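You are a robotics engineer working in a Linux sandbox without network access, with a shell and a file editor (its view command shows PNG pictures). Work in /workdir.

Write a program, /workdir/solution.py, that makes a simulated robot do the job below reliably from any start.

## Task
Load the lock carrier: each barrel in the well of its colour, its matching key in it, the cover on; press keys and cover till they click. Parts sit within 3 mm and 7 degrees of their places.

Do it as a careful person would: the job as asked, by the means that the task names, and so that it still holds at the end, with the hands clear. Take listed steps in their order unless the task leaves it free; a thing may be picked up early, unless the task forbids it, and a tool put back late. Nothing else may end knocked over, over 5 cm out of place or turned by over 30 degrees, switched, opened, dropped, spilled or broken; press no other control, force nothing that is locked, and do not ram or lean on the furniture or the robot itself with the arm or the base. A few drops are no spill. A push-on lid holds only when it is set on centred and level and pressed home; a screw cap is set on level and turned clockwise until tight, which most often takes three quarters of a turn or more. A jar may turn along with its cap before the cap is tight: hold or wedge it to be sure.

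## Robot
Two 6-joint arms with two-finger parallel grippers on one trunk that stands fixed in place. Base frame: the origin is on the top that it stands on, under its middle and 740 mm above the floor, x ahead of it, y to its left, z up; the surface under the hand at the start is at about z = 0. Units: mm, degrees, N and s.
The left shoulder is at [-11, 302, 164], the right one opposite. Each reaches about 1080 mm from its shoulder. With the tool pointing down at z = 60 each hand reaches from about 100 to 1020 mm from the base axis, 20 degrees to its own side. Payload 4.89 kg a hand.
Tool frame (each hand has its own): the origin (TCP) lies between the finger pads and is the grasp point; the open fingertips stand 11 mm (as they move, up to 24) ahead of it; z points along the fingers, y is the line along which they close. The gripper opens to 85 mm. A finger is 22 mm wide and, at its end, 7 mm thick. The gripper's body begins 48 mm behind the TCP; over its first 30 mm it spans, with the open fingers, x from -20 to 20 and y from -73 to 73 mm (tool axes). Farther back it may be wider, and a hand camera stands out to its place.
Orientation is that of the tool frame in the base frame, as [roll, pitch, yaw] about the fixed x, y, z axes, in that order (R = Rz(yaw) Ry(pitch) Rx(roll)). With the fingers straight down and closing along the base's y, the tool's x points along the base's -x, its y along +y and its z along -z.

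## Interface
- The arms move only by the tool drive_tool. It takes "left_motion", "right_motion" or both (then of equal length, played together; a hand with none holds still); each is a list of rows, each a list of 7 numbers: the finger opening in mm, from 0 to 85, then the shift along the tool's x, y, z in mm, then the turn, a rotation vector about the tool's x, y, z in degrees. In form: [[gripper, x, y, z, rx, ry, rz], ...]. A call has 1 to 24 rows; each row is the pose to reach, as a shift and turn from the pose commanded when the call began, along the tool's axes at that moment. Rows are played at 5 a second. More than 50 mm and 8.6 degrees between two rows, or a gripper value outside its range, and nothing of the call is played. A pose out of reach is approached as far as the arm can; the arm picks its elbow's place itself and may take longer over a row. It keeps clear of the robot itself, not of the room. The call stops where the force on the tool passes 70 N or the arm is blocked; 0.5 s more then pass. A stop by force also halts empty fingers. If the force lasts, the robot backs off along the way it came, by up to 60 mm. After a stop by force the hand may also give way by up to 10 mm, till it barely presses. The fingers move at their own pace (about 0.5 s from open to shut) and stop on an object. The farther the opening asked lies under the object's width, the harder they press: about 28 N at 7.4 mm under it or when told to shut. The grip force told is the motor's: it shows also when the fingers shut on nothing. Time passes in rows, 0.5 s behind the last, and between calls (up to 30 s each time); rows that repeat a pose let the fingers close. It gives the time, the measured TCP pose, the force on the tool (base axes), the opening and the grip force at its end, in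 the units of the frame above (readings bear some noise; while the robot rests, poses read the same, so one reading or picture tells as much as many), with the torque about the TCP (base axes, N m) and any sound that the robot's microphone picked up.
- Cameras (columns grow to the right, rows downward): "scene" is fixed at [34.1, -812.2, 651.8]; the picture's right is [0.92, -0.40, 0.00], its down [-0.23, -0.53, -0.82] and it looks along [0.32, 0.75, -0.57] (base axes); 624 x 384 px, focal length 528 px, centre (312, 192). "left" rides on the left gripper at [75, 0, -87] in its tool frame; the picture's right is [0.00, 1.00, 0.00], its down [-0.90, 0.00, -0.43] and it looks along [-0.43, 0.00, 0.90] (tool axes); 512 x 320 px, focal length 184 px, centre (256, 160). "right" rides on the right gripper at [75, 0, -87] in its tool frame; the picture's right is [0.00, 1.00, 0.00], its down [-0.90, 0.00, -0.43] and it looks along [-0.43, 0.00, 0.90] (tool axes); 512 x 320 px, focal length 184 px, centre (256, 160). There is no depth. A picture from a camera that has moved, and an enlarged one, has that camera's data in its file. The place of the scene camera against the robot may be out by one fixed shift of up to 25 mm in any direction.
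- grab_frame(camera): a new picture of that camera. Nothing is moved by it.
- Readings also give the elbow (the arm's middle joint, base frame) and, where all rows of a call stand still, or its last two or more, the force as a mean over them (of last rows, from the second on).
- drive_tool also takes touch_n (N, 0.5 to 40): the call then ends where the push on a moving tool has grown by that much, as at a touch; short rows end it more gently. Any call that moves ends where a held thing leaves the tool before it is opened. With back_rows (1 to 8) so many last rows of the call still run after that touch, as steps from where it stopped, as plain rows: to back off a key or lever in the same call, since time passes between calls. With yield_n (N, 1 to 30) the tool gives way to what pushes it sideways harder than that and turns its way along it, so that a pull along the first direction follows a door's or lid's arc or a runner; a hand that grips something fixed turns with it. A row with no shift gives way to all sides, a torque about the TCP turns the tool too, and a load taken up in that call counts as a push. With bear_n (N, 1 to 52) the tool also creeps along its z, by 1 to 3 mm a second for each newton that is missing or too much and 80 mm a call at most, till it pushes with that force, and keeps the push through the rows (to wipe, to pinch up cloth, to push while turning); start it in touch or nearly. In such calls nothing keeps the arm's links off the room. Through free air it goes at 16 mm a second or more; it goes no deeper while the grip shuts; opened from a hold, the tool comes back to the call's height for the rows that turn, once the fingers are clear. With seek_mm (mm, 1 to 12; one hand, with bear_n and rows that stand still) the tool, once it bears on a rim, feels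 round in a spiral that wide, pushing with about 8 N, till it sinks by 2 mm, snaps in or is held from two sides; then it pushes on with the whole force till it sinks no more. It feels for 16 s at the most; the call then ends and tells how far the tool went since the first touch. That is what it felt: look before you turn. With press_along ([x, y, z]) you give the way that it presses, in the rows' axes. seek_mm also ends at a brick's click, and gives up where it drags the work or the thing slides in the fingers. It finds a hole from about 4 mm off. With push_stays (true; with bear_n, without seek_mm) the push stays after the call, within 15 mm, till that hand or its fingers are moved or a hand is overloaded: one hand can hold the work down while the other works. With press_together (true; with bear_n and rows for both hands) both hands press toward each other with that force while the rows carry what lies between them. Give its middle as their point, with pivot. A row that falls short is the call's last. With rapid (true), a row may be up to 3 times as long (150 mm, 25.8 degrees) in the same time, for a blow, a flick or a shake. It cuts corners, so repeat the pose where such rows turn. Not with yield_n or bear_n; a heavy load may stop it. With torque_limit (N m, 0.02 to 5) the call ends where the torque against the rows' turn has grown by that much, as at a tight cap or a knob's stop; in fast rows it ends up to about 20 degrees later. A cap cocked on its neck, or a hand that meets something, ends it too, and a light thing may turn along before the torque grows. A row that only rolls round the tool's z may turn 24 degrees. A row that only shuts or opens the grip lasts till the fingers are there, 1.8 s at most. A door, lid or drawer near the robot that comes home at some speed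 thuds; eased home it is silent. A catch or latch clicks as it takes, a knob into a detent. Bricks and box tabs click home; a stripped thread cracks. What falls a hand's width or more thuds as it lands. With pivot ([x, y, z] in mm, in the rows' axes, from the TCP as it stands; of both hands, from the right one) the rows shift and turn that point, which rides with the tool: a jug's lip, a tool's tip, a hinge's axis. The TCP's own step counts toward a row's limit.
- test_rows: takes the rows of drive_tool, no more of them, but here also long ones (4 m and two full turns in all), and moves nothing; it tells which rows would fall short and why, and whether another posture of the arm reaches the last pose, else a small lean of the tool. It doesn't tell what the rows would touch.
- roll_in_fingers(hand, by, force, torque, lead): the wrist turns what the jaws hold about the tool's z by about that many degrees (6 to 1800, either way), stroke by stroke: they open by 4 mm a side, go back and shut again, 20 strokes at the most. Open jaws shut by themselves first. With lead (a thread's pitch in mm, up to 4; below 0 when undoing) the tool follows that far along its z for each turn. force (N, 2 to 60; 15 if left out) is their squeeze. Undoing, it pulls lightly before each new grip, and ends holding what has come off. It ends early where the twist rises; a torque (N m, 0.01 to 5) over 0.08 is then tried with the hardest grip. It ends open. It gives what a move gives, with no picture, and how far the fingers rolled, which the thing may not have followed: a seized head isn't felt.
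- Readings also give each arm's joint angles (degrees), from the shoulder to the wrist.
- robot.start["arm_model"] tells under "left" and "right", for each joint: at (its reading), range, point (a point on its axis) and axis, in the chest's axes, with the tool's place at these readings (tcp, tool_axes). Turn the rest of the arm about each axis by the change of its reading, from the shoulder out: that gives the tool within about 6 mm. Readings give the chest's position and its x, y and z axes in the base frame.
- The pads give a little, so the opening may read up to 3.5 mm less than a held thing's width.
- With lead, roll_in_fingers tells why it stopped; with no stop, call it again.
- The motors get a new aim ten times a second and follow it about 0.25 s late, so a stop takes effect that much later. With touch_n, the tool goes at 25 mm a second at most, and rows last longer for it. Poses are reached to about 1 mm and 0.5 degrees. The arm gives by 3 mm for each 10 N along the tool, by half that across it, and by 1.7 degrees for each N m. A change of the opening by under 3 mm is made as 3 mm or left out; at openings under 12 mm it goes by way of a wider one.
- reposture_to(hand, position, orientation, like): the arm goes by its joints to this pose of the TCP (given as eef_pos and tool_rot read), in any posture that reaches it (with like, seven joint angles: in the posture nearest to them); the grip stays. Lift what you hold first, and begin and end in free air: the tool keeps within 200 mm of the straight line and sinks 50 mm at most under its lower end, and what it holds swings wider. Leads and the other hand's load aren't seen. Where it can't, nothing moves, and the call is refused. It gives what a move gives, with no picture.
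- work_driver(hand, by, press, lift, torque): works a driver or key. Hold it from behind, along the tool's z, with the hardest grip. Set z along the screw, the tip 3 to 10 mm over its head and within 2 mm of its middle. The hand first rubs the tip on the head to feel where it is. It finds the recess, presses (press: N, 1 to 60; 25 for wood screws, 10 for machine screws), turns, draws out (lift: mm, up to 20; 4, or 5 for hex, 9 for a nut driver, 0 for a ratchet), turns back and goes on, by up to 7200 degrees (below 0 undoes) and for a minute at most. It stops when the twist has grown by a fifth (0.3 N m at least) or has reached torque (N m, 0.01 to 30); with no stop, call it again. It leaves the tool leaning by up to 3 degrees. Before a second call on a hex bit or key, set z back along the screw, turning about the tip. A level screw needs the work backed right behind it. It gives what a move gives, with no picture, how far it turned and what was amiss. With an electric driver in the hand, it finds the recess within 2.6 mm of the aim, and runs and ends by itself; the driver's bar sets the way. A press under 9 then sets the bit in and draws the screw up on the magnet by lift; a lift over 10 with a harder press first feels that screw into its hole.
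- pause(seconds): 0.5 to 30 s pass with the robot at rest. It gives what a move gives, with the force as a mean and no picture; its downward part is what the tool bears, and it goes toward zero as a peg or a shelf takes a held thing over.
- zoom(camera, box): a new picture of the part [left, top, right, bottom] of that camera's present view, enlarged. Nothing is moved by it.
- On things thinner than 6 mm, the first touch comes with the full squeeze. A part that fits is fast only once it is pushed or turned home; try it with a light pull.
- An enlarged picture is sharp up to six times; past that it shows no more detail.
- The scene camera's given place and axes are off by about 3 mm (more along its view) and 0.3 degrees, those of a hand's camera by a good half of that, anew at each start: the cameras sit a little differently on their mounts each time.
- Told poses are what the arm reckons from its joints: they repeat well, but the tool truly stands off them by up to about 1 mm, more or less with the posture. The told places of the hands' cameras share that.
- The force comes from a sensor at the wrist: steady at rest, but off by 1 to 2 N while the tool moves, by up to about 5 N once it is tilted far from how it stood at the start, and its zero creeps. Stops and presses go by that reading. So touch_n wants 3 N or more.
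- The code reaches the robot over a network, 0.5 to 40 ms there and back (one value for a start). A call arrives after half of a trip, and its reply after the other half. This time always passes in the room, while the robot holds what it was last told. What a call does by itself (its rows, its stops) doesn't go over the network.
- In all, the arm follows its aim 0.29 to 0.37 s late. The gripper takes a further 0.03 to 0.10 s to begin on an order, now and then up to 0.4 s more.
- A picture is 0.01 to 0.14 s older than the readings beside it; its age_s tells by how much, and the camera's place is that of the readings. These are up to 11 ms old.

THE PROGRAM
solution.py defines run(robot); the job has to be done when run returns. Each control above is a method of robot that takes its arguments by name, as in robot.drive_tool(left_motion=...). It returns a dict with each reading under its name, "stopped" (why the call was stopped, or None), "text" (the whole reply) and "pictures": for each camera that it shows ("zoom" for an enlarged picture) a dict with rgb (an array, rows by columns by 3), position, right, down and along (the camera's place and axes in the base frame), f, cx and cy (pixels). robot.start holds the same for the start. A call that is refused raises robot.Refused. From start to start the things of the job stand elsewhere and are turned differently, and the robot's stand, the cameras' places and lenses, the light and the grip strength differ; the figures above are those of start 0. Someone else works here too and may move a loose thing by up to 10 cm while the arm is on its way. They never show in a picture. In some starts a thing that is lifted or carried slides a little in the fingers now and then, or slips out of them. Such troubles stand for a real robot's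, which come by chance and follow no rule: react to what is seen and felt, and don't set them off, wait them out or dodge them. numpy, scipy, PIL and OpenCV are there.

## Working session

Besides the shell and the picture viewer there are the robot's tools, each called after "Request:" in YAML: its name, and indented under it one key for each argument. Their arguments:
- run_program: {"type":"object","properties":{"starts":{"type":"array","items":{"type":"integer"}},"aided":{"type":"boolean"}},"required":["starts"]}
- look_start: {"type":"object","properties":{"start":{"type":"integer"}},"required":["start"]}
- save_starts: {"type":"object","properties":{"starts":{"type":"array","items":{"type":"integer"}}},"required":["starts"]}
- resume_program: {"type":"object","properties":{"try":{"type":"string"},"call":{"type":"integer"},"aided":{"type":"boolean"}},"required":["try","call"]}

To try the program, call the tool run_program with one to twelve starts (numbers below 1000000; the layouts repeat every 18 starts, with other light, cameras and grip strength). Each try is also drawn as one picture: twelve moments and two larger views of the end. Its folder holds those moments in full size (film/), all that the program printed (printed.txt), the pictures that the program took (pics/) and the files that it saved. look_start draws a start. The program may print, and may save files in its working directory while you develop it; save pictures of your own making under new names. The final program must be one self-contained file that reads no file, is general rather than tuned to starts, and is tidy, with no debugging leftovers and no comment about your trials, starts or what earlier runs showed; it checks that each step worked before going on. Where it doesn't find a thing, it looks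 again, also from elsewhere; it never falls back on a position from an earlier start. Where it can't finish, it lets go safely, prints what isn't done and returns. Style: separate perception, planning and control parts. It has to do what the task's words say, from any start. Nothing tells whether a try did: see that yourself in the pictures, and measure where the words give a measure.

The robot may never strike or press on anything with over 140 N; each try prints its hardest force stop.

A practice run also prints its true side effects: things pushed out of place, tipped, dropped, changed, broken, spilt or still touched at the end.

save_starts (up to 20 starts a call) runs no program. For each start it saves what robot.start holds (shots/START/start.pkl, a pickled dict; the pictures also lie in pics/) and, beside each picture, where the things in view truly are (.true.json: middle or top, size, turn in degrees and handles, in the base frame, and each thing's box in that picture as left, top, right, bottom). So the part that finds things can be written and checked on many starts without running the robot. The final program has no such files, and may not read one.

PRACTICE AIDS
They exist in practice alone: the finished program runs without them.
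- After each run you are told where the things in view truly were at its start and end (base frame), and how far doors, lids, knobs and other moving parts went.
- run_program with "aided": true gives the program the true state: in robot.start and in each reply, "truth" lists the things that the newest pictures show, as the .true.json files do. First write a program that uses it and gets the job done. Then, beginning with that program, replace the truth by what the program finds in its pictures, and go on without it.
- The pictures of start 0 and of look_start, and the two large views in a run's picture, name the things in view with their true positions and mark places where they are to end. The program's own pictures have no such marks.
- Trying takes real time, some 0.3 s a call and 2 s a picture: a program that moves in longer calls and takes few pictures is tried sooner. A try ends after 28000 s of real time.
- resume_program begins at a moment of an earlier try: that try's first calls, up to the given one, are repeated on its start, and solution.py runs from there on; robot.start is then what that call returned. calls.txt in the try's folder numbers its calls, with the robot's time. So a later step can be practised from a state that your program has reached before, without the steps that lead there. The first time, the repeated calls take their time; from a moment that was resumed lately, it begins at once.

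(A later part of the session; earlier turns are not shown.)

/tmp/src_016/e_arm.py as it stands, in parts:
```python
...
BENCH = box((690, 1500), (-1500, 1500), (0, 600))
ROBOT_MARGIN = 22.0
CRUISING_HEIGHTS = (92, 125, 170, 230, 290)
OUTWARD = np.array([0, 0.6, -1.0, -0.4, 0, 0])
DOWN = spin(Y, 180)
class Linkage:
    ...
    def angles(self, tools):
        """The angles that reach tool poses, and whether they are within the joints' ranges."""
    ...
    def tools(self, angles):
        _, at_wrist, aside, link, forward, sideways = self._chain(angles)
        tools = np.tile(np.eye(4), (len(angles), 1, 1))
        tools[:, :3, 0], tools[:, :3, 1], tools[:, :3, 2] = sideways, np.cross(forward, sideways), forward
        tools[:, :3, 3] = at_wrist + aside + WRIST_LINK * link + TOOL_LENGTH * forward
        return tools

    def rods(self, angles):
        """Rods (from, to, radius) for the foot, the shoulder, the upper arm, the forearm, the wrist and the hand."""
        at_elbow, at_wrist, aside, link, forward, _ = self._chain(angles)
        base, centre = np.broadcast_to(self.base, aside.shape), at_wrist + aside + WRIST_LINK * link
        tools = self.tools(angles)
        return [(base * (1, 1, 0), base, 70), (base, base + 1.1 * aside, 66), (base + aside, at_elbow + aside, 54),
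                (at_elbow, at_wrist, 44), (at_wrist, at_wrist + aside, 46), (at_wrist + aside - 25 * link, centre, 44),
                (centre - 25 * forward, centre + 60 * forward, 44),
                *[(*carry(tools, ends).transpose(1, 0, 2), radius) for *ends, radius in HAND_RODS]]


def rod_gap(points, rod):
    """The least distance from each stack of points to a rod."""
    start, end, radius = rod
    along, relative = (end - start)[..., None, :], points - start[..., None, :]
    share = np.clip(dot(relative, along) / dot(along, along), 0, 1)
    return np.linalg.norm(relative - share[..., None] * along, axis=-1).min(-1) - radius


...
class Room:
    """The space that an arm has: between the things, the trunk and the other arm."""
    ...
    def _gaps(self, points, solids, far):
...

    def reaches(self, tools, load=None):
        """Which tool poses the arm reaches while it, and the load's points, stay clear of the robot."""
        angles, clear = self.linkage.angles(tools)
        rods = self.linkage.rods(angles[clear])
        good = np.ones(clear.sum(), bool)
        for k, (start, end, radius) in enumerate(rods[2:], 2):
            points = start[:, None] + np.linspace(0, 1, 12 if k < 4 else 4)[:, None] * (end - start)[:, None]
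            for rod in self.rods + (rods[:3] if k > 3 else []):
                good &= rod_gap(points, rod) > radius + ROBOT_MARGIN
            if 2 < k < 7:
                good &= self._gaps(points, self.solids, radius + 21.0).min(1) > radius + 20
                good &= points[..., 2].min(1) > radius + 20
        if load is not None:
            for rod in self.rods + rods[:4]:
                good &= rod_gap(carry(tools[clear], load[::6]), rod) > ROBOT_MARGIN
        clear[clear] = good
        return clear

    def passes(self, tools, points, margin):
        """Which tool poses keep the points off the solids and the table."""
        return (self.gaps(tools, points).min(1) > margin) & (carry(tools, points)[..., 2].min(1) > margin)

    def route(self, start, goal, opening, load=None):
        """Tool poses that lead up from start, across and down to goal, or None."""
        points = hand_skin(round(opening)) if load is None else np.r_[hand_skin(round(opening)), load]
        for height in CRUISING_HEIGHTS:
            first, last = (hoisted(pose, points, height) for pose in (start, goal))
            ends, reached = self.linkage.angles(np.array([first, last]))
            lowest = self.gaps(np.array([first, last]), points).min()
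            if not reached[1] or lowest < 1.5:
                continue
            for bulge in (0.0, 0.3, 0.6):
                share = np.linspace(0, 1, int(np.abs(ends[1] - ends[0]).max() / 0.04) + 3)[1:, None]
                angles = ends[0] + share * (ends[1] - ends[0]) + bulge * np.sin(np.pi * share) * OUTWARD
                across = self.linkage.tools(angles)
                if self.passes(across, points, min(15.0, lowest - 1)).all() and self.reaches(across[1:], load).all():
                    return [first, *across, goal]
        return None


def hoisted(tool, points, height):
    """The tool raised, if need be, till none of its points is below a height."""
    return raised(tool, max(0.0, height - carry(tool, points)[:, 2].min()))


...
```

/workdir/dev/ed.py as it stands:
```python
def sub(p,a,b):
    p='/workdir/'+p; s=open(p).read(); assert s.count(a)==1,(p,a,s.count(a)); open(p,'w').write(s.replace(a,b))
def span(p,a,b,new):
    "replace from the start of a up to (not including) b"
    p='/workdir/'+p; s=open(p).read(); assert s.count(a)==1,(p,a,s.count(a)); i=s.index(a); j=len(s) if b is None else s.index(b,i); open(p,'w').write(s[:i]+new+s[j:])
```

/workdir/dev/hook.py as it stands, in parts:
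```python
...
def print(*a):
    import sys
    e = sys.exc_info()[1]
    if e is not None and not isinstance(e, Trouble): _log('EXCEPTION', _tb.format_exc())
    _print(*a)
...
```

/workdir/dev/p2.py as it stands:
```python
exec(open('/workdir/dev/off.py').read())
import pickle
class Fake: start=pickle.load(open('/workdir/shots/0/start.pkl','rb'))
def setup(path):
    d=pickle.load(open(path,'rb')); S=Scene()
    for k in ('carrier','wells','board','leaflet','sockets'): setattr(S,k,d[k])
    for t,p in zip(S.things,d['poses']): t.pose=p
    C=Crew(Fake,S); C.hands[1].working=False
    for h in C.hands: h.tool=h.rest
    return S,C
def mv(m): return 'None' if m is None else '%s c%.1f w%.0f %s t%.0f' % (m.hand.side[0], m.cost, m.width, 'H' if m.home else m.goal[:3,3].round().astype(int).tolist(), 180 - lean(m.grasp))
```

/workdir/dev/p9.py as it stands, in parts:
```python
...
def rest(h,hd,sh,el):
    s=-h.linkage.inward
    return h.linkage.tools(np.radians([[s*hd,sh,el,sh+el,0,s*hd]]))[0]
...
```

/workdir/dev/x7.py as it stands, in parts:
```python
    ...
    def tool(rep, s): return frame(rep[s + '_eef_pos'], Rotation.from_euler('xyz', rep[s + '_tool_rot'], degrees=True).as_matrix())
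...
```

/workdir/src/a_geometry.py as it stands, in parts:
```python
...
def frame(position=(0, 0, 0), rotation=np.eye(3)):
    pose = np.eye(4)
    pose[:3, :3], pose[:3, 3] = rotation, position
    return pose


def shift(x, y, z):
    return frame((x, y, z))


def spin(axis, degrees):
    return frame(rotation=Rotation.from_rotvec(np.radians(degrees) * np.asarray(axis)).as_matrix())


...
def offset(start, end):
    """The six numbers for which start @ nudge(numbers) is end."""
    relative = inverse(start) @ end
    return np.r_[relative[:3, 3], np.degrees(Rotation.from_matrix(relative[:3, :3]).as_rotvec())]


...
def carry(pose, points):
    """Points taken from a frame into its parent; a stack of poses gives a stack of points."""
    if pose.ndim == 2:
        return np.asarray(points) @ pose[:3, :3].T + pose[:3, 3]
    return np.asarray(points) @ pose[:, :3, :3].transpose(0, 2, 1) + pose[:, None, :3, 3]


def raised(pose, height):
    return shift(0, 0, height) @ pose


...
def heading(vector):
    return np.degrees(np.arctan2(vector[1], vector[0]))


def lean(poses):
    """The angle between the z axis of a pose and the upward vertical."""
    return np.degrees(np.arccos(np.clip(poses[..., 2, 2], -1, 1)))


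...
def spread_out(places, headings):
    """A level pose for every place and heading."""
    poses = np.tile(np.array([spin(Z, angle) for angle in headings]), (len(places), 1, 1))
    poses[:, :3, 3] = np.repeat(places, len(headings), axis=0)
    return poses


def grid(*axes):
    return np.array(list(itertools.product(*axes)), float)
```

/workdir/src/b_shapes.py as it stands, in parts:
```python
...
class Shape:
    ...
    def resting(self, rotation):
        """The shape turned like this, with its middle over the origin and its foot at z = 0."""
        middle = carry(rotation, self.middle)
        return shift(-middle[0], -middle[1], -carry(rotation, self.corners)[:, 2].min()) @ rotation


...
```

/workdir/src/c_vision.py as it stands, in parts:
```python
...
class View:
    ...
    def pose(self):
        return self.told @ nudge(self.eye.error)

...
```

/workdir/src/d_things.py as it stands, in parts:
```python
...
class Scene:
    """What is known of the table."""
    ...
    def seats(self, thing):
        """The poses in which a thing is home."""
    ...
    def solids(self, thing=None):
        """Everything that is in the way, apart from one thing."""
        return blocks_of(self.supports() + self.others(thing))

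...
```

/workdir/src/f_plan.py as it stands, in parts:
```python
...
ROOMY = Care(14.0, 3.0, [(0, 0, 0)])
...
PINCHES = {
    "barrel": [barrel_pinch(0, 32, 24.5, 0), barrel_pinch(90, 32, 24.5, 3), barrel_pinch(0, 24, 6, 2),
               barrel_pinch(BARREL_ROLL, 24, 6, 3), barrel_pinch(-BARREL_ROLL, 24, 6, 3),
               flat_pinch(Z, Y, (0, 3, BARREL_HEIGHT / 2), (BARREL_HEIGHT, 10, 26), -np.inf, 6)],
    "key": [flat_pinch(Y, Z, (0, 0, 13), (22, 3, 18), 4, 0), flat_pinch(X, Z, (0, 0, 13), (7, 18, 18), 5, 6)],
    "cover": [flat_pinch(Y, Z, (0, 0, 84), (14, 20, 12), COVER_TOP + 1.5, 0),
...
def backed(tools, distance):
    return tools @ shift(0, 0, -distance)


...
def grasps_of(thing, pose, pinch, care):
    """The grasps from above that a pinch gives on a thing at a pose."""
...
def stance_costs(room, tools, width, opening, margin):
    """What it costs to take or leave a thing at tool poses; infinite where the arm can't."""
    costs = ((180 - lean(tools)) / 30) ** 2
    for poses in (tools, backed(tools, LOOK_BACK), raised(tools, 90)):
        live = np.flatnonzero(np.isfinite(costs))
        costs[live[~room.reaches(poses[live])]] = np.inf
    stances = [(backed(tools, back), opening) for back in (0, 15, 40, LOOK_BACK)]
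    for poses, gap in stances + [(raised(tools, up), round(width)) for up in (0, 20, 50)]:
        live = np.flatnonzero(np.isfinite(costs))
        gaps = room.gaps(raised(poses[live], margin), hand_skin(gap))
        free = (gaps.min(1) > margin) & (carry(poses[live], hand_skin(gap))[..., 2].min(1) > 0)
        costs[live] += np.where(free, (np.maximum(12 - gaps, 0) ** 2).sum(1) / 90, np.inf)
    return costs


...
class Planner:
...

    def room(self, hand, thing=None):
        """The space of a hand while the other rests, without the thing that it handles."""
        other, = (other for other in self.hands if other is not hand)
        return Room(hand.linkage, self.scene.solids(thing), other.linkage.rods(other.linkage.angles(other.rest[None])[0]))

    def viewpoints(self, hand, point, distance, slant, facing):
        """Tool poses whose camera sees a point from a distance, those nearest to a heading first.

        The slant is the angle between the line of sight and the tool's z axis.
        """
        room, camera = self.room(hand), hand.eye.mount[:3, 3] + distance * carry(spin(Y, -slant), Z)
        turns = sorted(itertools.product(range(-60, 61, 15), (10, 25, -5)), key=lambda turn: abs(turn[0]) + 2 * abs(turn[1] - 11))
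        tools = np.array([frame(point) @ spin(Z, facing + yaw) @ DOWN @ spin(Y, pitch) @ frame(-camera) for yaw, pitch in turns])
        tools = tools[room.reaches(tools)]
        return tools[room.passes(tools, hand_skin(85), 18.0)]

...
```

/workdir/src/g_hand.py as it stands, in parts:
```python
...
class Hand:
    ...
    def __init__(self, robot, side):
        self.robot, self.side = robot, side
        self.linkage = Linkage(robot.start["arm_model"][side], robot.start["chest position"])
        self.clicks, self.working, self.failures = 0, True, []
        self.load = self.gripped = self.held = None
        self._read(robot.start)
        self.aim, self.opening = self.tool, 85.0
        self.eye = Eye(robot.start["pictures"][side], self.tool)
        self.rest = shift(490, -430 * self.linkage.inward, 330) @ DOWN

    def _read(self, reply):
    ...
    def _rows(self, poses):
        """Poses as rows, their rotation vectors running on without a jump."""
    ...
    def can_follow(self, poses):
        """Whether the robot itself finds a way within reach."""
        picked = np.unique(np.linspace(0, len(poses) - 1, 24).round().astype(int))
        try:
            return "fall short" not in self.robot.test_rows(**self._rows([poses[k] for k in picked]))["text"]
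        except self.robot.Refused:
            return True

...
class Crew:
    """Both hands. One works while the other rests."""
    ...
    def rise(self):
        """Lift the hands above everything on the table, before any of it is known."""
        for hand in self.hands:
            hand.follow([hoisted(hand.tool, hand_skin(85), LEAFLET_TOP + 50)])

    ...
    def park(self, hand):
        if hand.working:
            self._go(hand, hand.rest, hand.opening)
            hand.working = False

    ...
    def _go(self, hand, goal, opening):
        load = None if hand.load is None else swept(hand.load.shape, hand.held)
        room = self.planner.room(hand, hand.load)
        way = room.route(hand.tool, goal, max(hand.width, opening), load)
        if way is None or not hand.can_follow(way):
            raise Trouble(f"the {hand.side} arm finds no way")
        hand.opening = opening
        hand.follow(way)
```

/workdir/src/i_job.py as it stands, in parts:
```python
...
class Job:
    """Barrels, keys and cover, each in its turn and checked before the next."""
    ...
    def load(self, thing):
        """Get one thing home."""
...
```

View /workdir/runs/017_start11/film.png

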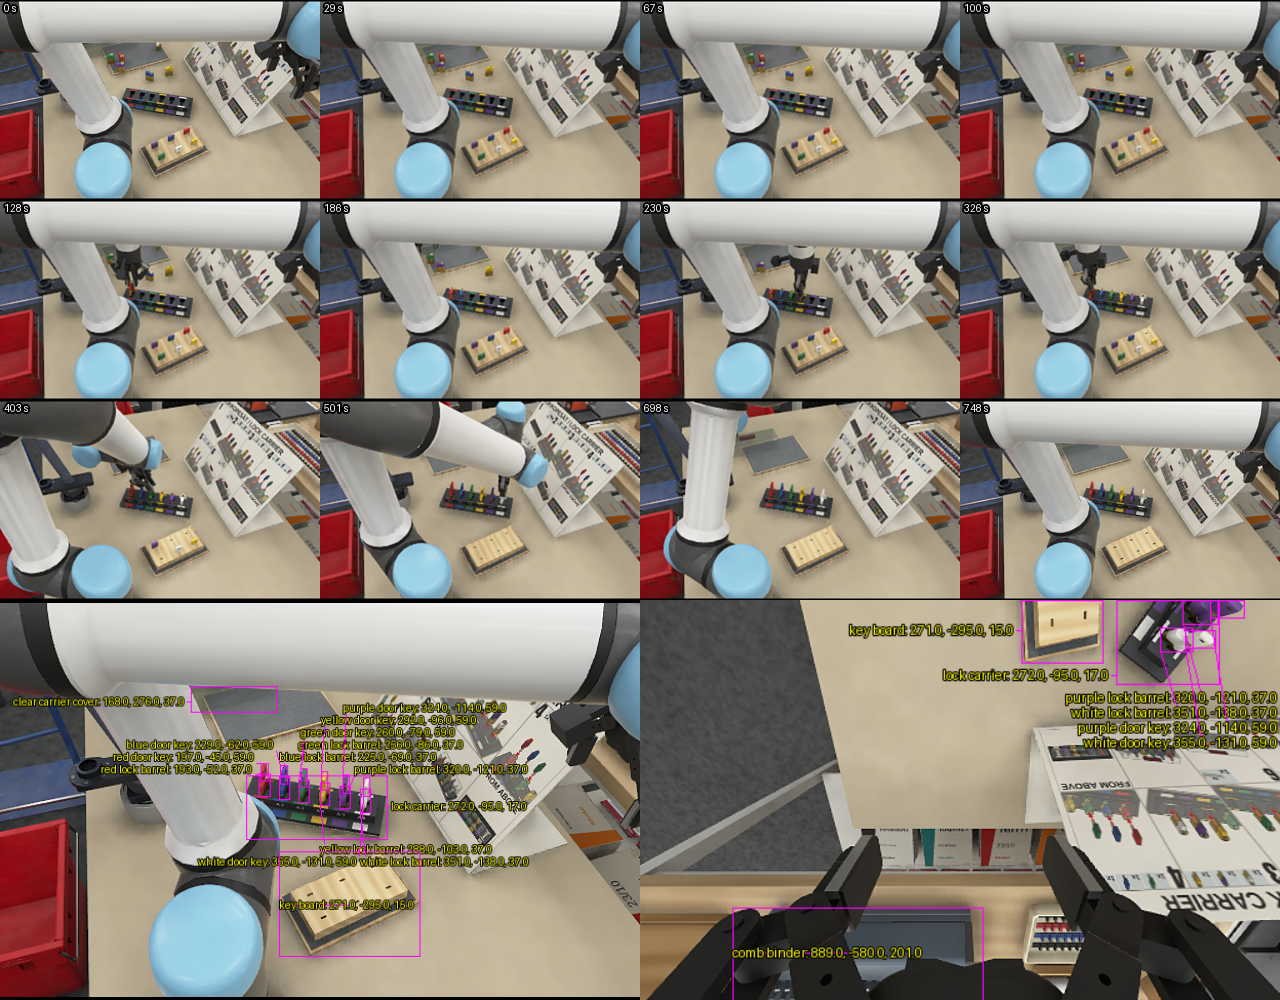

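```bash
cd /workdir; cat > dev/p10.py <<'E'
exec(open('/workdir/dev/p2.py').read())
S,C=setup('runs/017_start11/scene.pkl'); P=C.planner
for t in S.things[:12]: t.pose=S.seats(t)[0]; t.seated=True
t=S.things[12]
L,R=C.hands
print(np.degrees(L.linkage.low).round(),np.degrees(L.linkage.high).round())
print(np.degrees(R.linkage.low).round(),np.degrees(R.linkage.high).round())
T=np.concatenate([t.pose@grasps_of(t,t.pose,p,ROOMY).tools for p in PINCHES['cover']])
T=T[R.linkage.angles(T)[1]]; print(len(T),(180-lean(T)).round(), [round(heading(b[:3,2])) for b in T])
G=spread_out(grid(np.arange(130,461,55),np.arange(100,421,64),[35]),range(0,360,60))@DOWN
res=[]
def ok(room,T): return room.reaches(T)&room.reaches(raised(T,110))&room.reaches(backed(T,75))
for hd in list(range(-75,20,15))+[100,120,140,160,175]:
  for sh in range(-45,46,15):
    for el in (35,50,70,90,110):
      for tilt in (0,45,90):
        a=np.radians([[hd,sh,el,sh+el-tilt,0,hd]]); tool=L.linkage.tools(a); b,w=L.linkage.angles(tool)
        if not w[0] or np.abs(b-a).max()>0.01: continue
        if not Room(L.linkage,[],[]).reaches(tool)[0]: continue
        room=Room(R.linkage,[],L.linkage.rods(a))
        res.append((int(ok(room,T).sum()),int(ok(room,G).sum()),hd,sh,el,tilt,tool[0,:3,3].round().tolist()))
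res.sort(reverse=True)
for r in res[:25]: print(r)
print(len(G),ok(Room(R.linkage,[],[]),G).sum(),ok(Room(R.linkage,[],[]),T).sum())
for r in [r for r in res if r[2]>-35 and r[2]<50][:12]: print(r)
for r in [r for r in res if r[2]>50][:8]: print(r)
E
time python dev/p10.py
```

```text
[-167.  -92.    5.  -63.  -69. -172.] [167. 109. 161. 270.  69. 172.]
[-167.  -92.    5.  -63.  -69. -172.] [167. 109. 161. 270.  69. 172.]
6 [ 0. 15. 30. 30. 15.  0.] [99, -86, -86, -86, -86, 99]
(0, 183, 160, 45, 90, 90, [-210.0, 661.0, 87.0])
(0, 183, 160, 45, 90, 45, [-343.0, 709.0, -55.0])
(0, 183, 160, 45, 90, 0, [-531.0, 778.0, -55.0])
(0, 183, 160, 45, 70, 90, [-283.0, 688.0, 199.0])
(0, 183, 160, 45, 70, 45, [-416.0, 736.0, 57.0])
(0, 183, 160, 45, 70, 0, [-605.0, 805.0, 57.0])
(0, 183, 160, 45, 50, 90, [-316.0, 700.0, 330.0])
(0, 183, 160, 45, 50, 45, [-449.0, 748.0, 188.0])
(0, 183, 160, 45, 50, 0, [-638.0, 817.0, 188.0])
(0, 183, 160, 45, 35, 90, [-312.0, 698.0, 432.0])
(0, 183, 160, 45, 35, 45, [-445.0, 747.0, 291.0])
(0, 183, 160, 45, 35, 0, [-633.0, 815.0, 290.0])
(0, 183, 160, 30, 110, 90, [-103.0, 622.0, 131.0])
(0, 183, 160, 30, 110, 45, [-236.0, 671.0, -10.0])
(0, 183, 160, 30, 110, 0, [-425.0, 739.0, -11.0])
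(0, 183, 160, 30, 90, 90, [-186.0, 652.0, 236.0])
(0, 183, 160, 30, 90, 45, [-319.0, 701.0, 94.0])
(0, 183, 160, 30, 90, 0, [-507.0, 769.0, 94.0])
(0, 183, 160, 30, 70, 90, [-229.0, 668.0, 364.0])
(0, 183, 160, 30, 70, 45, [-362.0, 716.0, 222.0])
(0, 183, 160, 30, 70, 0, [-551.0, 785.0, 222.0])
(0, 183, 160, 30, 50, 90, [-229.0, 668.0, 500.0])
(0, 183, 160, 30, 50, 45, [-362.0, 716.0, 358.0])
(0, 183, 160, 30, 50, 0, [-551.0, 785.0, 358.0])
(0, 183, 160, 30, 35, 90, [-200.0, 658.0, 598.0])
252 213 4
(0, 177, -30, 0, 70, 90, [103.0, 241.0, 623.0])
(0, 177, -30, 0, 50, 90, [44.0, 275.0, 741.0])
(0, 177, -30, 0, 50, 45, [166.0, 204.0, 599.0])
(0, 177, -30, 0, 50, 0, [340.0, 104.0, 599.0])
(0, 177, -30, 0, 35, 90, [-22.0, 313.0, 810.0])
(0, 177, -30, 0, 35, 45, [101.0, 242.0, 668.0])
(0, 177, -30, 0, 35, 0, [274.0, 142.0, 668.0])
(0, 177, -30, -15, 90, 90, [16.0, 291.0, 576.0])
(0, 177, -30, -15, 70, 90, [-34.0, 319.0, 699.0])
(0, 177, -30, -15, 70, 45, [89.0, 249.0, 557.0])
(0, 177, -30, -15, 70, 0, [263.0, 148.0, 557.0])
(0, 177, -30, -15, 50, 90, [-117.0, 368.0, 796.0])
(0, 183, 160, 45, 90, 90, [-210.0, 661.0, 87.0])
(0, 183, 160, 45, 90, 45, [-343.0, 709.0, -55.0])
(0, 183, 160, 45, 90, 0, [-531.0, 778.0, -55.0])
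(0, 183, 160, 45, 70, 90, [-283.0, 688.0, 199.0])
(0, 183, 160, 45, 70, 45, [-416.0, 736.0, 57.0])
(0, 183, 160, 45, 70, 0, [-605.0, 805.0, 57.0])
(0, 183, 160, 45, 50, 90, [-316.0, 700.0, 330.0])
(0, 183, 160, 45, 50, 45, [-449.0, 748.0, 188.0])
real	0m47.904s
user	0m47.714s
sys	0m0.079s
```

```bash
cd /workdir; cat > dev/p11.py <<'E'
exec(open('/workdir/dev/p2.py').read())
S,C=setup('runs/017_start11/scene.pkl'); P=C.planner
for t in S.things[:12]: t.pose=S.seats(t)[0]; t.seated=True
t=S.things[12]
L,R=C.hands
T=np.concatenate([t.pose@grasps_of(t,t.pose,p,ROOMY).tools for p in PINCHES['cover']])
T=T[R.linkage.angles(T)[1]]
for hd,sh,el,tilt in [(-30,0,50,45),(-30,-10,45,0),(160,30,70,45)]:
    a=np.radians([[hd,sh,el,sh+el-tilt,0,hd]]); room=Room(R.linkage,[],L.linkage.rods(a))
    print(hd,sh,el)
    for b in T:
        out=[]
        for c in (b,raised(b,110),backed(b,75)):
            ang,ok=R.linkage.angles(c[None]); rods=R.linkage.rods(ang); worst=(1e9,)
            for k,(s,e,r) in enumerate(rods[2:],2):
                pts=s[:,None]+np.linspace(0,1,12)[:,None]*(e-s)[:,None]
                for j,rod in enumerate(room.rods): worst=min(worst,(round(float(rod_gap(pts,rod)[0]-r)),k,j-2))
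            out.append((bool(ok[0]),worst))
        print('  ',int(180-lean(b)),np.degrees(ang[0]).round(),out)
E
python dev/p11.py; python - <<'E'
import pickle
s=pickle.load(open('/workdir/shots/0/start.pkl','rb'))
print(s['arm_model']['right'])
E
```

```text
-30 0 50
   0 [ 71.  38.  72. 110.   0. -22.] [(True, (20, 8, 0)), (True, (21, 8, 1)), (True, (10, 8, 1))]
   14 [ 74.  51.  46.  84.  -5. -19.] [(True, (3, 8, 0)), (True, (10, 8, 1)), (True, (-12, 8, 0))]
   29 [ 75.  76.   0.  47.  -9. -16.] [(True, (-11, 8, 0)), (False, (-2, 8, 0)), (False, (-31, 8, 0))]
   29 [ 75.  76.   0.  47.  -9. 164.] [(True, (-11, 8, 0)), (False, (-2, 8, 0)), (False, (-31, 8, 0))]
   14 [ 74.  51.  46.  84.  -5. 161.] [(True, (3, 8, 0)), (True, (10, 8, 1)), (True, (-12, 8, 0))]
   0 [ 71.  38.  72. 110.   0. 158.] [(True, (13, 10, 0)), (True, (21, 8, 1)), (True, (10, 8, 1))]
-30 -10 45
   0 [ 71.  38.  72. 110.   0. -22.] [(True, (20, 8, 0)), (True, (21, 8, 1)), (True, (10, 8, 1))]
   14 [ 74.  51.  46.  84.  -5. -19.] [(True, (3, 8, 0)), (True, (10, 8, 1)), (True, (-12, 8, 0))]
   29 [ 75.  76.   0.  47.  -9. -16.] [(True, (-11, 8, 0)), (False, (-2, 8, 0)), (False, (-31, 8, 0))]
   29 [ 75.  76.   0.  47.  -9. 164.] [(True, (-11, 8, 0)), (False, (-2, 8, 0)), (False, (-31, 8, 0))]
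   14 [ 74.  51.  46.  84.  -5. 161.] [(True, (3, 8, 0)), (True, (10, 8, 1)), (True, (-12, 8, 0))]
   0 [ 71.  38.  72. 110.   0. 158.] [(True, (13, 10, 0)), (True, (21, 8, 1)), (True, (10, 8, 1))]
160 30 70
   0 [ 71.  38.  72. 110.   0. -22.] [(True, (20, 8, 0)), (True, (30, 8, 0)), (True, (21, 8, 0))]
   14 [ 74.  51.  46.  84.  -5. -19.] [(True, (3, 8, 0)), (True, (14, 8, 0)), (True, (-12, 8, 0))]
   29 [ 75.  76.   0.  47.  -9. -16.] [(True, (-11, 8, 0)), (False, (-2, 8, 0)), (False, (-31, 8, 0))]
   29 [ 75.  76.   0.  47.  -9. 164.] [(True, (-11, 8, 0)), (False, (-2, 8, 0)), (False, (-31, 8, 0))]
   14 [ 74.  51.  46.  84.  -5. 161.] [(True, (3, 8, 0)), (True, (14, 8, 0)), (True, (-12, 8, 0))]
   0 [ 71.  38.  72. 110.   0. 158.] [(True, (13, 10, 0)), (True, (30, 8, 0)), (True, (21, 8, 0))]
{'at': [-23.85, -10.1, 0.0, 106.36, 96.39, 89.91, -23.82], 'range': [[-170.0, 170.0], [-95.0, 112.0], [0.0, 0.0], [2.0, 164.0], [-66.0, 273.0], [-170.0, 170.0], [-175.0, 175.0]], 'point': [[60.0, -420.0, 0.0], [115.8, -293.8, 0.0], [115.8, -293.8, 0.0], [-5.3, -383.5, 418.5], [351.1, -541.0, 375.7], [402.4, -424.8, 375.7], [494.2, -465.2, 275.9]], 'axis': [[0.0, 0.0, 1.0], [0.4043, 0.9146, 0.0], [0.0, 0.0, 0.0], [0.4043, 0.9146, 0.0], [-0.4043, -0.9146, 0.0], [-0.9146, 0.4043, -0.0021], [0.0026, 0.0006, -1.0]], 'slides': [False, False, False, False, False, False, False], 'tcp': [494.5, -465.1, 133.9], 'tool_axes': [[-1.0, 0.0005, -0.0026], [0.0005, 1.0, 0.0006], [0.0026, 0.0006, -1.0]]}
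```

```bash
cd /workdir; python - <<'E'
exec(open('dev/ed.py').read())
sub('src/e_arm.py','''ROBOT_MARGIN = 22.0
''','''# How far an arm keeps from the rest of the robot: by choice, and at the least.
AMPLE_LEEWAY, LEAST_LEEWAY = 22.0, 6.0
''')
span('src/e_arm.py','    def reaches(self, tools, load=None):','    def passes(','''    def leeway(self, tools, load=None):
        """How far the arm, and the load's points, stay from the robot at tool poses; -inf where the arm can't be."""
        angles, within = self.linkage.angles(tools)
        rods, gaps = self.linkage.rods(angles[within]), []
        for k, (start, end, radius) in enumerate(rods[2:], 2):
            points = start[:, None] + np.linspace(0, 1, 12 if k < 4 else 4)[:, None] * (end - start)[:, None]
            gaps += [rod_gap(points, rod) - radius for rod in self.rods + (rods[:3] if k > 3 else [])]
            if 2 < k < 7:
                nearest = np.minimum(self._gaps(points, self.solids, radius + 21.0).min(1), points[..., 2].min(1))
                gaps.append(np.where(nearest > radius + 20, np.inf, -np.inf))
        if load is not None:
            gaps += [rod_gap(carry(tools[within], load[::6]), rod) for rod in self.rods + rods[:4]]
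        leeway = np.full(len(tools), -np.inf)
        leeway[within] = np.min(gaps, axis=0)
        return leeway

''')
span('src/e_arm.py','        for height in CRUISING_HEIGHTS:','def hoisted(','''        for leeway, height in itertools.product((AMPLE_LEEWAY, LEAST_LEEWAY, -20.0), CRUISING_HEIGHTS):
            first, last = (hoisted(pose, points, height) for pose in (start, goal))
            ends, reached = self.linkage.angles(np.array([first, last]))
            lowest = self.gaps(np.array([first, last]), points).min()
            needed = max(leeway, min(LEAST_LEEWAY, self.leeway(first[None], load)[0] - 2))
            for bulge in (0.0, 0.3, 0.6) if reached[1] and lowest > 1.5 else ():
                share = np.linspace(0, 1, int(np.abs(ends[1] - ends[0]).max() / 0.04) + 3)[1:, None]
                angles = ends[0] + share * (ends[1] - ends[0]) + bulge * np.sin(np.pi * share) * OUTWARD
                across = self.linkage.tools(angles)
                if self.leeway(across[1:], load).min() > needed and self.passes(across, points, min(15.0, lowest - 1)).all():
                    return [first, *across, goal]
        return None


''')
sub('src/f_plan.py','''        costs[live[~room.reaches(poses[live])]] = np.inf
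''','''        leeway = room.leeway(poses[live])
        costs[live] += np.where(leeway > LEAST_LEEWAY, np.maximum(AMPLE_LEEWAY - leeway, 0) / 8, np.inf)
''')
sub('src/f_plan.py','tools = tools[room.reaches(tools)]','tools = tools[room.leeway(tools) > AMPLE_LEEWAY]')
E
cat dev/off.py | head -20
cat > dev/p12.py <<'E'
exec(open('/workdir/dev/p2.py').read())
S=Scene(); C=Crew(Fake,S); P=C.planner; L,R=C.hands
G=spread_out(grid(np.arange(100,491,55),np.arange(-100,421,52),[35]),range(0,360,60))@DOWN
G=np.concatenate([G,G@spin(Y,40),G@spin(Y,-40)])
def score(rods):
    room=Room(R.linkage,[],rods); a=room.leeway(G); b=np.minimum(a,room.leeway(raised(G,110))); c=np.minimum(b,room.leeway(raised(G,230)))
    return int((b>22).sum()),int((b>6).sum()),int((c>22).sum()),int((room.leeway(raised(G,330))>22).sum())
print('none',score([]),'now',score(L.linkage.rods(L.linkage.angles(L.rest[None])[0])))
res=[]
for hd in (-15,-25,-35,-45):
  for sh in (-25,-15,-5):
    for el in (40,55,70):
      for tilt in (0,-30,-60):
        a=np.radians([[hd,sh,el,sh+el-tilt,0,hd]]); tool=L.linkage.tools(a); b,w=L.linkage.angles(tool)
        if not w[0] or np.abs(b-a).max()>0.01: continue
        m=np.radians([[-hd,sh,el,sh+el-tilt,0,-hd]])
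        lw=Room(L.linkage,[],R.linkage.rods(m)).leeway(tool)[0]
        wr=tool[0,:3,3]-242*tool[0,:3,2]
        if lw>22: res.append((score(L.linkage.rods(a)),hd,sh,el,tilt,round(lw),tool[0,:3,3].round().tolist(),round(np.hypot(*(wr-L.linkage.base)[:2]))))
res.sort(key=lambda r:-sum(r[0]))
for r in res[:10]: print(r)
for r in [r for r in res if r[4]==0][:8]: print(r)
E
sh dev/build.sh; time python dev/p12.py
```

```text
import sys,time,json,glob,os; sys.path.insert(0,'/workdir/dev')
exec(''.join(open(f).read() for f in sorted(glob.glob('/workdir/src/[a-z]_*.py'))))
from tools import load
from PIL import Image
MOUNT=frame((75,0,-87),np.array([[0,1,0],[-.9026,0,-.4305],[-.4305,0,.9026]]).T)
def mkeye(p):
    e=Eye(p,camera_pose(p)@inverse(MOUNT)); e.balance(p); return e
def draw(view,items,s=1):
    im=(np.clip(view.light,0,1)**(1/2.2)*255).astype('u1'); im=cv2.resize(im,None,fx=s,fy=s,interpolation=cv2.INTER_CUBIC)
    for shape,pose in items:
        if pose is None: continue
        sh=shape.visible_edges(carry(inverse(pose),view.position))
        P=shape.edge_points[sh]
        if shape is COVER: P=np.r_[P,np.concatenate([np.linspace(a,b,40) for a,b,_,_ in COVER.solids[1].edges()])]
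        for u,v in view.project(carry(pose,P))*s:
            if 0<=u<im.shape[1] and 0<=v<im.shape[0]: im[int(v),int(u)]=(255,0,255)
    return im
def tile(ims,cols,path):
    h,w=ims[0].shape[:2]; ims=ims+[np.zeros_like(ims[0])]*(-len(ims)%cols)
    Image.fromarray(np.vstack([np.hstack(ims[k:k+cols]) for k in range(0,len(ims),cols)])).save(path)
2046 solution.py
none (1194, 1226, 1121, 1108) now (867, 944, 803, 898)
((1063, 1114, 1009, 1107), -45, -25, 55, -30, 231, [124.0, 167.0, 729.0], 169)
((1063, 1114, 1009, 1107), -45, -25, 55, -60, 172, [160.0, 130.0, 854.0], 150)
((1063, 1114, 1009, 1107), -45, -25, 70, -60, 58, [218.0, 73.0, 792.0], 199)
((1063, 1114, 1009, 1102), -45, -15, 40, -30, 176, [151.0, 139.0, 770.0], 196)
((1063, 1114, 1009, 1102), -45, -15, 40, -60, 117, [188.0, 102.0, 895.0], 171)
((1063, 1114, 1009, 1082), -45, -15, 55, -30, 54, [213.0, 78.0, 715.0], 265)
((1050, 1101, 996, 1105), -35, -25, 55, -60, 213, [209.0, 152.0, 854.0], 150)
((1050, 1101, 996, 1105), -35, -25, 70, -60, 120, [276.0, 105.0, 792.0], 199)
((1050, 1101, 996, 1099), -35, -25, 55, -30, 219, [167.0, 182.0, 729.0], 169)
((1050, 1101, 996, 1096), -35, -15, 40, -30, 206, [199.0, 159.0, 770.0], 196)
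((1063, 1114, 1009, 1055), -45, -15, 40, 0, 195, [75.0, 215.0, 688.0], 205)
((1063, 1114, 1009, 1039), -45, -25, 55, 0, 216, [48.0, 243.0, 647.0], 178)
((1050, 1101, 996, 1033), -35, -15, 40, 0, 199, [111.0, 221.0, 688.0], 205)
((1050, 1101, 996, 1017), -35, -25, 55, 0, 219, [79.0, 244.0, 647.0], 178)
((1036, 1081, 983, 1007), -25, -15, 40, 0, 202, [145.0, 233.0, 688.0], 205)
((1036, 1081, 983, 998), -25, -25, 55, 0, 207, [109.0, 249.0, 647.0], 178)
((1063, 1112, 1009, 912), -45, -5, 40, 0, 93, [169.0, 122.0, 666.0], 318)
((1063, 1114, 1009, 904), -45, -15, 55, 0, 158, [136.0, 154.0, 633.0], 277)
real	0m17.060s
user	0m17.359s
sys	0m0.036s
```

```bash
cd /workdir; python - <<'E'
exec(open('dev/ed.py').read())
sub('src/g_hand.py','''        self.rest = shift(490, -430 * self.linkage.inward, 330) @ DOWN
''','''        self.rest = self.linkage.resting()
''')
sub('src/e_arm.py','''    def rods(self, angles):''','''    def resting(self):
        """The tool pose, high up, at which the arm is least in the way of the other."""
        return self.tools(np.radians([[35 * self.inward, -12, 40, 58, 0, 0]]))[0]

    def rods(self, angles):''')
span('src/f_plan.py','    def room(self, hand, thing=None):','    def viewpoints(','''    def room(self, hand, thing=None, as_it_is=False):
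        """The space of a hand, without the thing that it handles. The other hand is at rest, or where it is."""
        other, = (other for other in self.hands if other is not hand)
        angles = other.linkage.angles((other.tool if as_it_is else other.rest)[None])[0]
        return Room(hand.linkage, self.scene.solids(thing), other.linkage.rods(angles))

''')
sub('src/g_hand.py','room = self.planner.room(hand, hand.load)','room = self.planner.room(hand, hand.load, as_it_is=True)')
E
cat > dev/x9.py <<'E'


def run(robot):
    import pickle
    job=Job(robot); C=job.crew; C.rise()
    for h in C.hands[::-1]:
        C.park(h); print(h.side, offset(h.rest,h.tool).round(1))
    rng=np.random.default_rng(0); out=[]
    for h in C.hands:
        room=C.planner.room(h); n=0
        while n<330:
            p=(rng.uniform(0,330),rng.uniform(-520,520),rng.uniform(25,260))
            g=frame(p)@spin(Z,rng.uniform(0,360))@spin(X,rng.choice([0,0,rng.uniform(0,80)]))@spin(Z,rng.uniform(0,360))@DOWN
            lw=room.leeway(g[None])[0]
            if not -25<lw<45: continue
            top=raised(g,20)
            ends,ok=h.linkage.angles(np.array([h.tool,top]))
            if not ok[1]: continue
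            for bulge in (0,0.3,0.6):
                share=np.linspace(0,1,23)[1:,None]
                T=h.linkage.tools(ends[0]+share*(ends[1]-ends[0])+bulge*np.sin(np.pi*share)*OUTWARD)
                if room.leeway(T[:-3]).min()>max(lw,15): break
            else: continue
            T=np.r_[T,g[None]]; n+=1
            try: txt=robot.test_rows(**h._rows(T))['text']
            except robot.Refused as e: txt='REFUSED '+str(e)
            out.append((h.side,T,txt))
    pickle.dump(out,open('tests.pkl','wb'))
E
sh dev/build.sh x9
```

```text
2079 solution.py
```

Request:
run_program:
  starts: [0]

```text
start 0: the program ran to its end; ended at 42 s after 666 calls; force stops 0; side effects: none; picture: runs/018_start0/film.png
truly, at the start (base frame, mm): lock carrier middle [277.0, -73.0, 17.0], turned 134.0 degrees; red lock barrel middle [220.0, 118.0, 30.0], turned 54.0 degrees; blue lock barrel middle [216.0, 170.0, 30.0], turned 55.0 degrees; green lock barrel middle [350.0, 87.0, 30.0], turned -159.0 degrees; yellow lock barrel middle [255.0, 223.0, 30.0], turned -153.0 degrees; purple lock barrel middle [272.0, 154.0, 30.0], turned -153.0 degrees; white lock barrel middle [435.0, 149.0, 30.0], turned 45.0 degrees; red door key middle [308.0, -250.0, 32.0], turned -77.0 degrees; blue door key middle [253.0, -263.0, 32.0], turned -77.0 degrees; green door key middle [209.0, -318.0, 32.0], turned -77.0 degrees; yellow door key middle [318.0, -293.0, 32.0], turned -77.0 degrees; purple door key middle [199.0, -275.0, 32.0], turned -77.0 degrees; white door key middle [263.0, -306.0, 32.0], turned -77.0 degrees; clear carrier cover middle [422.0, 253.0, 37.0], turned 15.0 degrees; lock carrier leaflet middle [606.0, -113.0, 133.0], turned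 -89.0 degrees; barrel board middle [330.0, 173.0, 5.0], turned -91.0 degrees
truly, at the end (base frame, mm): lock carrier middle [277.0, -73.0, 17.0], turned 134.0 degrees; red lock barrel middle [220.0, 118.0, 30.0], turned 54.0 degrees; blue lock barrel middle [216.0, 170.0, 30.0], turned 55.0 degrees; green lock barrel middle [350.0, 87.0, 30.0], turned -159.0 degrees; yellow lock barrel middle [255.0, 223.0, 30.0], turned -153.0 degrees; purple lock barrel middle [272.0, 154.0, 30.0], turned -153.0 degrees; white lock barrel middle [435.0, 149.0, 30.0], turned 45.0 degrees; red door key middle [308.0, -250.0, 32.0], turned -77.0 degrees; blue door key middle [253.0, -263.0, 32.0], turned -77.0 degrees; green door key middle [209.0, -318.0, 32.0], turned -77.0 degrees; yellow door key middle [318.0, -293.0, 32.0], turned -77.0 degrees; purple door key middle [199.0, -275.0, 32.0], turned -77.0 degrees; white door key middle [263.0, -306.0, 32.0], turned -77.0 degrees; clear carrier cover middle [422.0, 253.0, 37.0], turned 15.0 degrees
right [ 0.8 -0.2 -0.2  0.2  0.2  0.3]
left [ 0.2  0.1 -0.1  0.2  0.1 -0. ]
```

```bash
cd /workdir; cat > dev/p13.py <<'E'
exec(open('/workdir/dev/p2.py').read())
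import re,collections
S=Scene(); C=Crew(Fake,S); P=C.planner; H={h.side:h for h in C.hands}
out=pickle.load(open('runs/018_start0/tests.pkl','rb'))
print(collections.Counter(re.sub(r'[-\d.]+','#',t)[:150] for _,_,t in out).most_common(8))
tab=collections.defaultdict(list)
for side,T,txt in out:
    h=H[side]; room=P.room(h); ang,ok=h.linkage.angles(T[-1:]); rods=h.linkage.rods(ang); worst=(1e9,)
    for k,(s,e,r) in enumerate(rods[2:],2):
        pts=s[:,None]+np.linspace(0,1,12 if k<4 else 4)[:,None]*(e-s)[:,None]
        for j,rod in enumerate(room.rods+(rods[:3] if k>3 else [])):
            nm=['trunk','mast'][j] if j<2 else 'o%d'%(j-2) if j<len(room.rods) else 'own%d'%(j-len(room.rods))
            worst=min(worst,(round(float(rod_gap(pts,rod)[0]-r)),nm,k))
    tab[worst[1:]].append((worst[0],'fall short' in txt))
for k,v in sorted(tab.items()):
    print(k,'n',len(v),'ok from',sorted(g for g,b in v if not b)[:4],'bad up to',sorted(g for g,b in v if b)[-6:])
E
python dev/p13.py
```

```text
[('every row is in reach', 401), ("right hand would fall short: row #, # (row #: the arm would meet the robot's body; short by # mm and # degrees; no clear posture reaches the last pose", 54), ("left hand would fall short: row #, # (row #: the arm would meet the robot's body; short by # mm and # degrees; no clear posture reaches the last pose ", 44), ("left hand would fall short: row # (row #: the arm would meet the robot's body; short by # mm and # degrees; no clear posture reaches the last pose fro", 36), ("right hand would fall short: row # (row #: the arm would meet the robot's body; short by # mm and # degrees; no clear posture reaches the last pose fr", 32), ("left hand would fall short: row #, #, # (row #: the arm would meet the robot's body; short by # mm and # degrees; no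 clear posture reaches the last po", 28), ("right hand would fall short: row #, #, # (row #: the arm would meet the robot's body; short by # mm and # degrees; no clear posture reaches the last p", 23), ("left hand would fall short: row #, #, #, # (row #: the arm would meet the robot's body; short by # mm and # degrees; no clear posture reaches the last", 10)]
('mast', 2) n 28 ok from [24, 24, 26, 26] bad up to [13, 14, 14, 16, 20, 20]
('mast', 3) n 3 ok from [] bad up to [-3, 6, 31]
('mast', 4) n 2 ok from [] bad up to [-17, -1]
('mast', 5) n 1 ok from [] bad up to [5]
('mast', 6) n 6 ok from [18, 40] bad up to [-24, -22, -12, 4]
('mast', 8) n 34 ok from [-4, 6, 17, 20] bad up to [-3, 2, 9, 14, 15, 19]
('mast', 9) n 6 ok from [7, 19, 44] bad up to [-4, 17, 26]
('mast', 10) n 19 ok from [15, 23, 25, 27] bad up to [-8, -6, -2, -1, 2, 4]
('o0', 8) n 2 ok from [] bad up to [-14, 11]
('o0', 9) n 3 ok from [-6, 11, 41] bad up to []
('o0', 10) n 5 ok from [17, 18] bad up to [-11, -2, 25]
('o1', 8) n 3 ok from [] bad up to [-6, 21, 22]
('o1', 9) n 6 ok from [26, 29, 34, 41] bad up to [-14, 5]
('o1', 10) n 1 ok from [] bad up to [-7]
('own0', 4) n 1 ok from [] bad up to [32]
('own0', 8) n 3 ok from [] bad up to [-23, 9, 27]
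('own0', 9) n 14 ok from [11, 21, 23, 24] bad up to [-22, -22, -4, 1, 1, 8]
('own0', 10) n 1 ok from [] bad up to [13]
('own1', 5) n 3 ok from [27] bad up to [5, 9]
('own1', 8) n 119 ok from [12, 13, 15, 17] bad up to [20, 20, 22, 22, 22, 28]
('own1', 9) n 81 ok from [-2, 5, 8, 8] bad up to [13, 13, 19, 20, 25, 29]
('own1', 10) n 46 ok from [4, 14, 14, 15] bad up to [4, 5, 10, 13, 14, 16]
('own2', 5) n 79 ok from [19, 20, 23, 24] bad up to [18, 19, 20, 21, 24, 24]
('own2', 6) n 4 ok from [23, 27, 44] bad up to [3]
('own2', 9) n 1 ok from [] bad up to [-6]
('trunk', 4) n 1 ok from [35] bad up to []
('trunk', 5) n 7 ok from [-22, 4, 8, 13] bad up to []
('trunk', 6) n 3 ok from [2, 20, 42] bad up to []
('trunk', 7) n 2 ok from [] bad up to [-20, -12]
('trunk', 8) n 81 ok from [-22, -20, -13, -12] bad up to [-13, -12, -9, -3, -2, 0]
('trunk', 9) n 78 ok from [-24, -21, -17, -15] bad up to [-17, -13, -7, -2, 1, 4]
('trunk', 10) n 17 ok from [-15, -8, 1, 5] bad up to [17]
```

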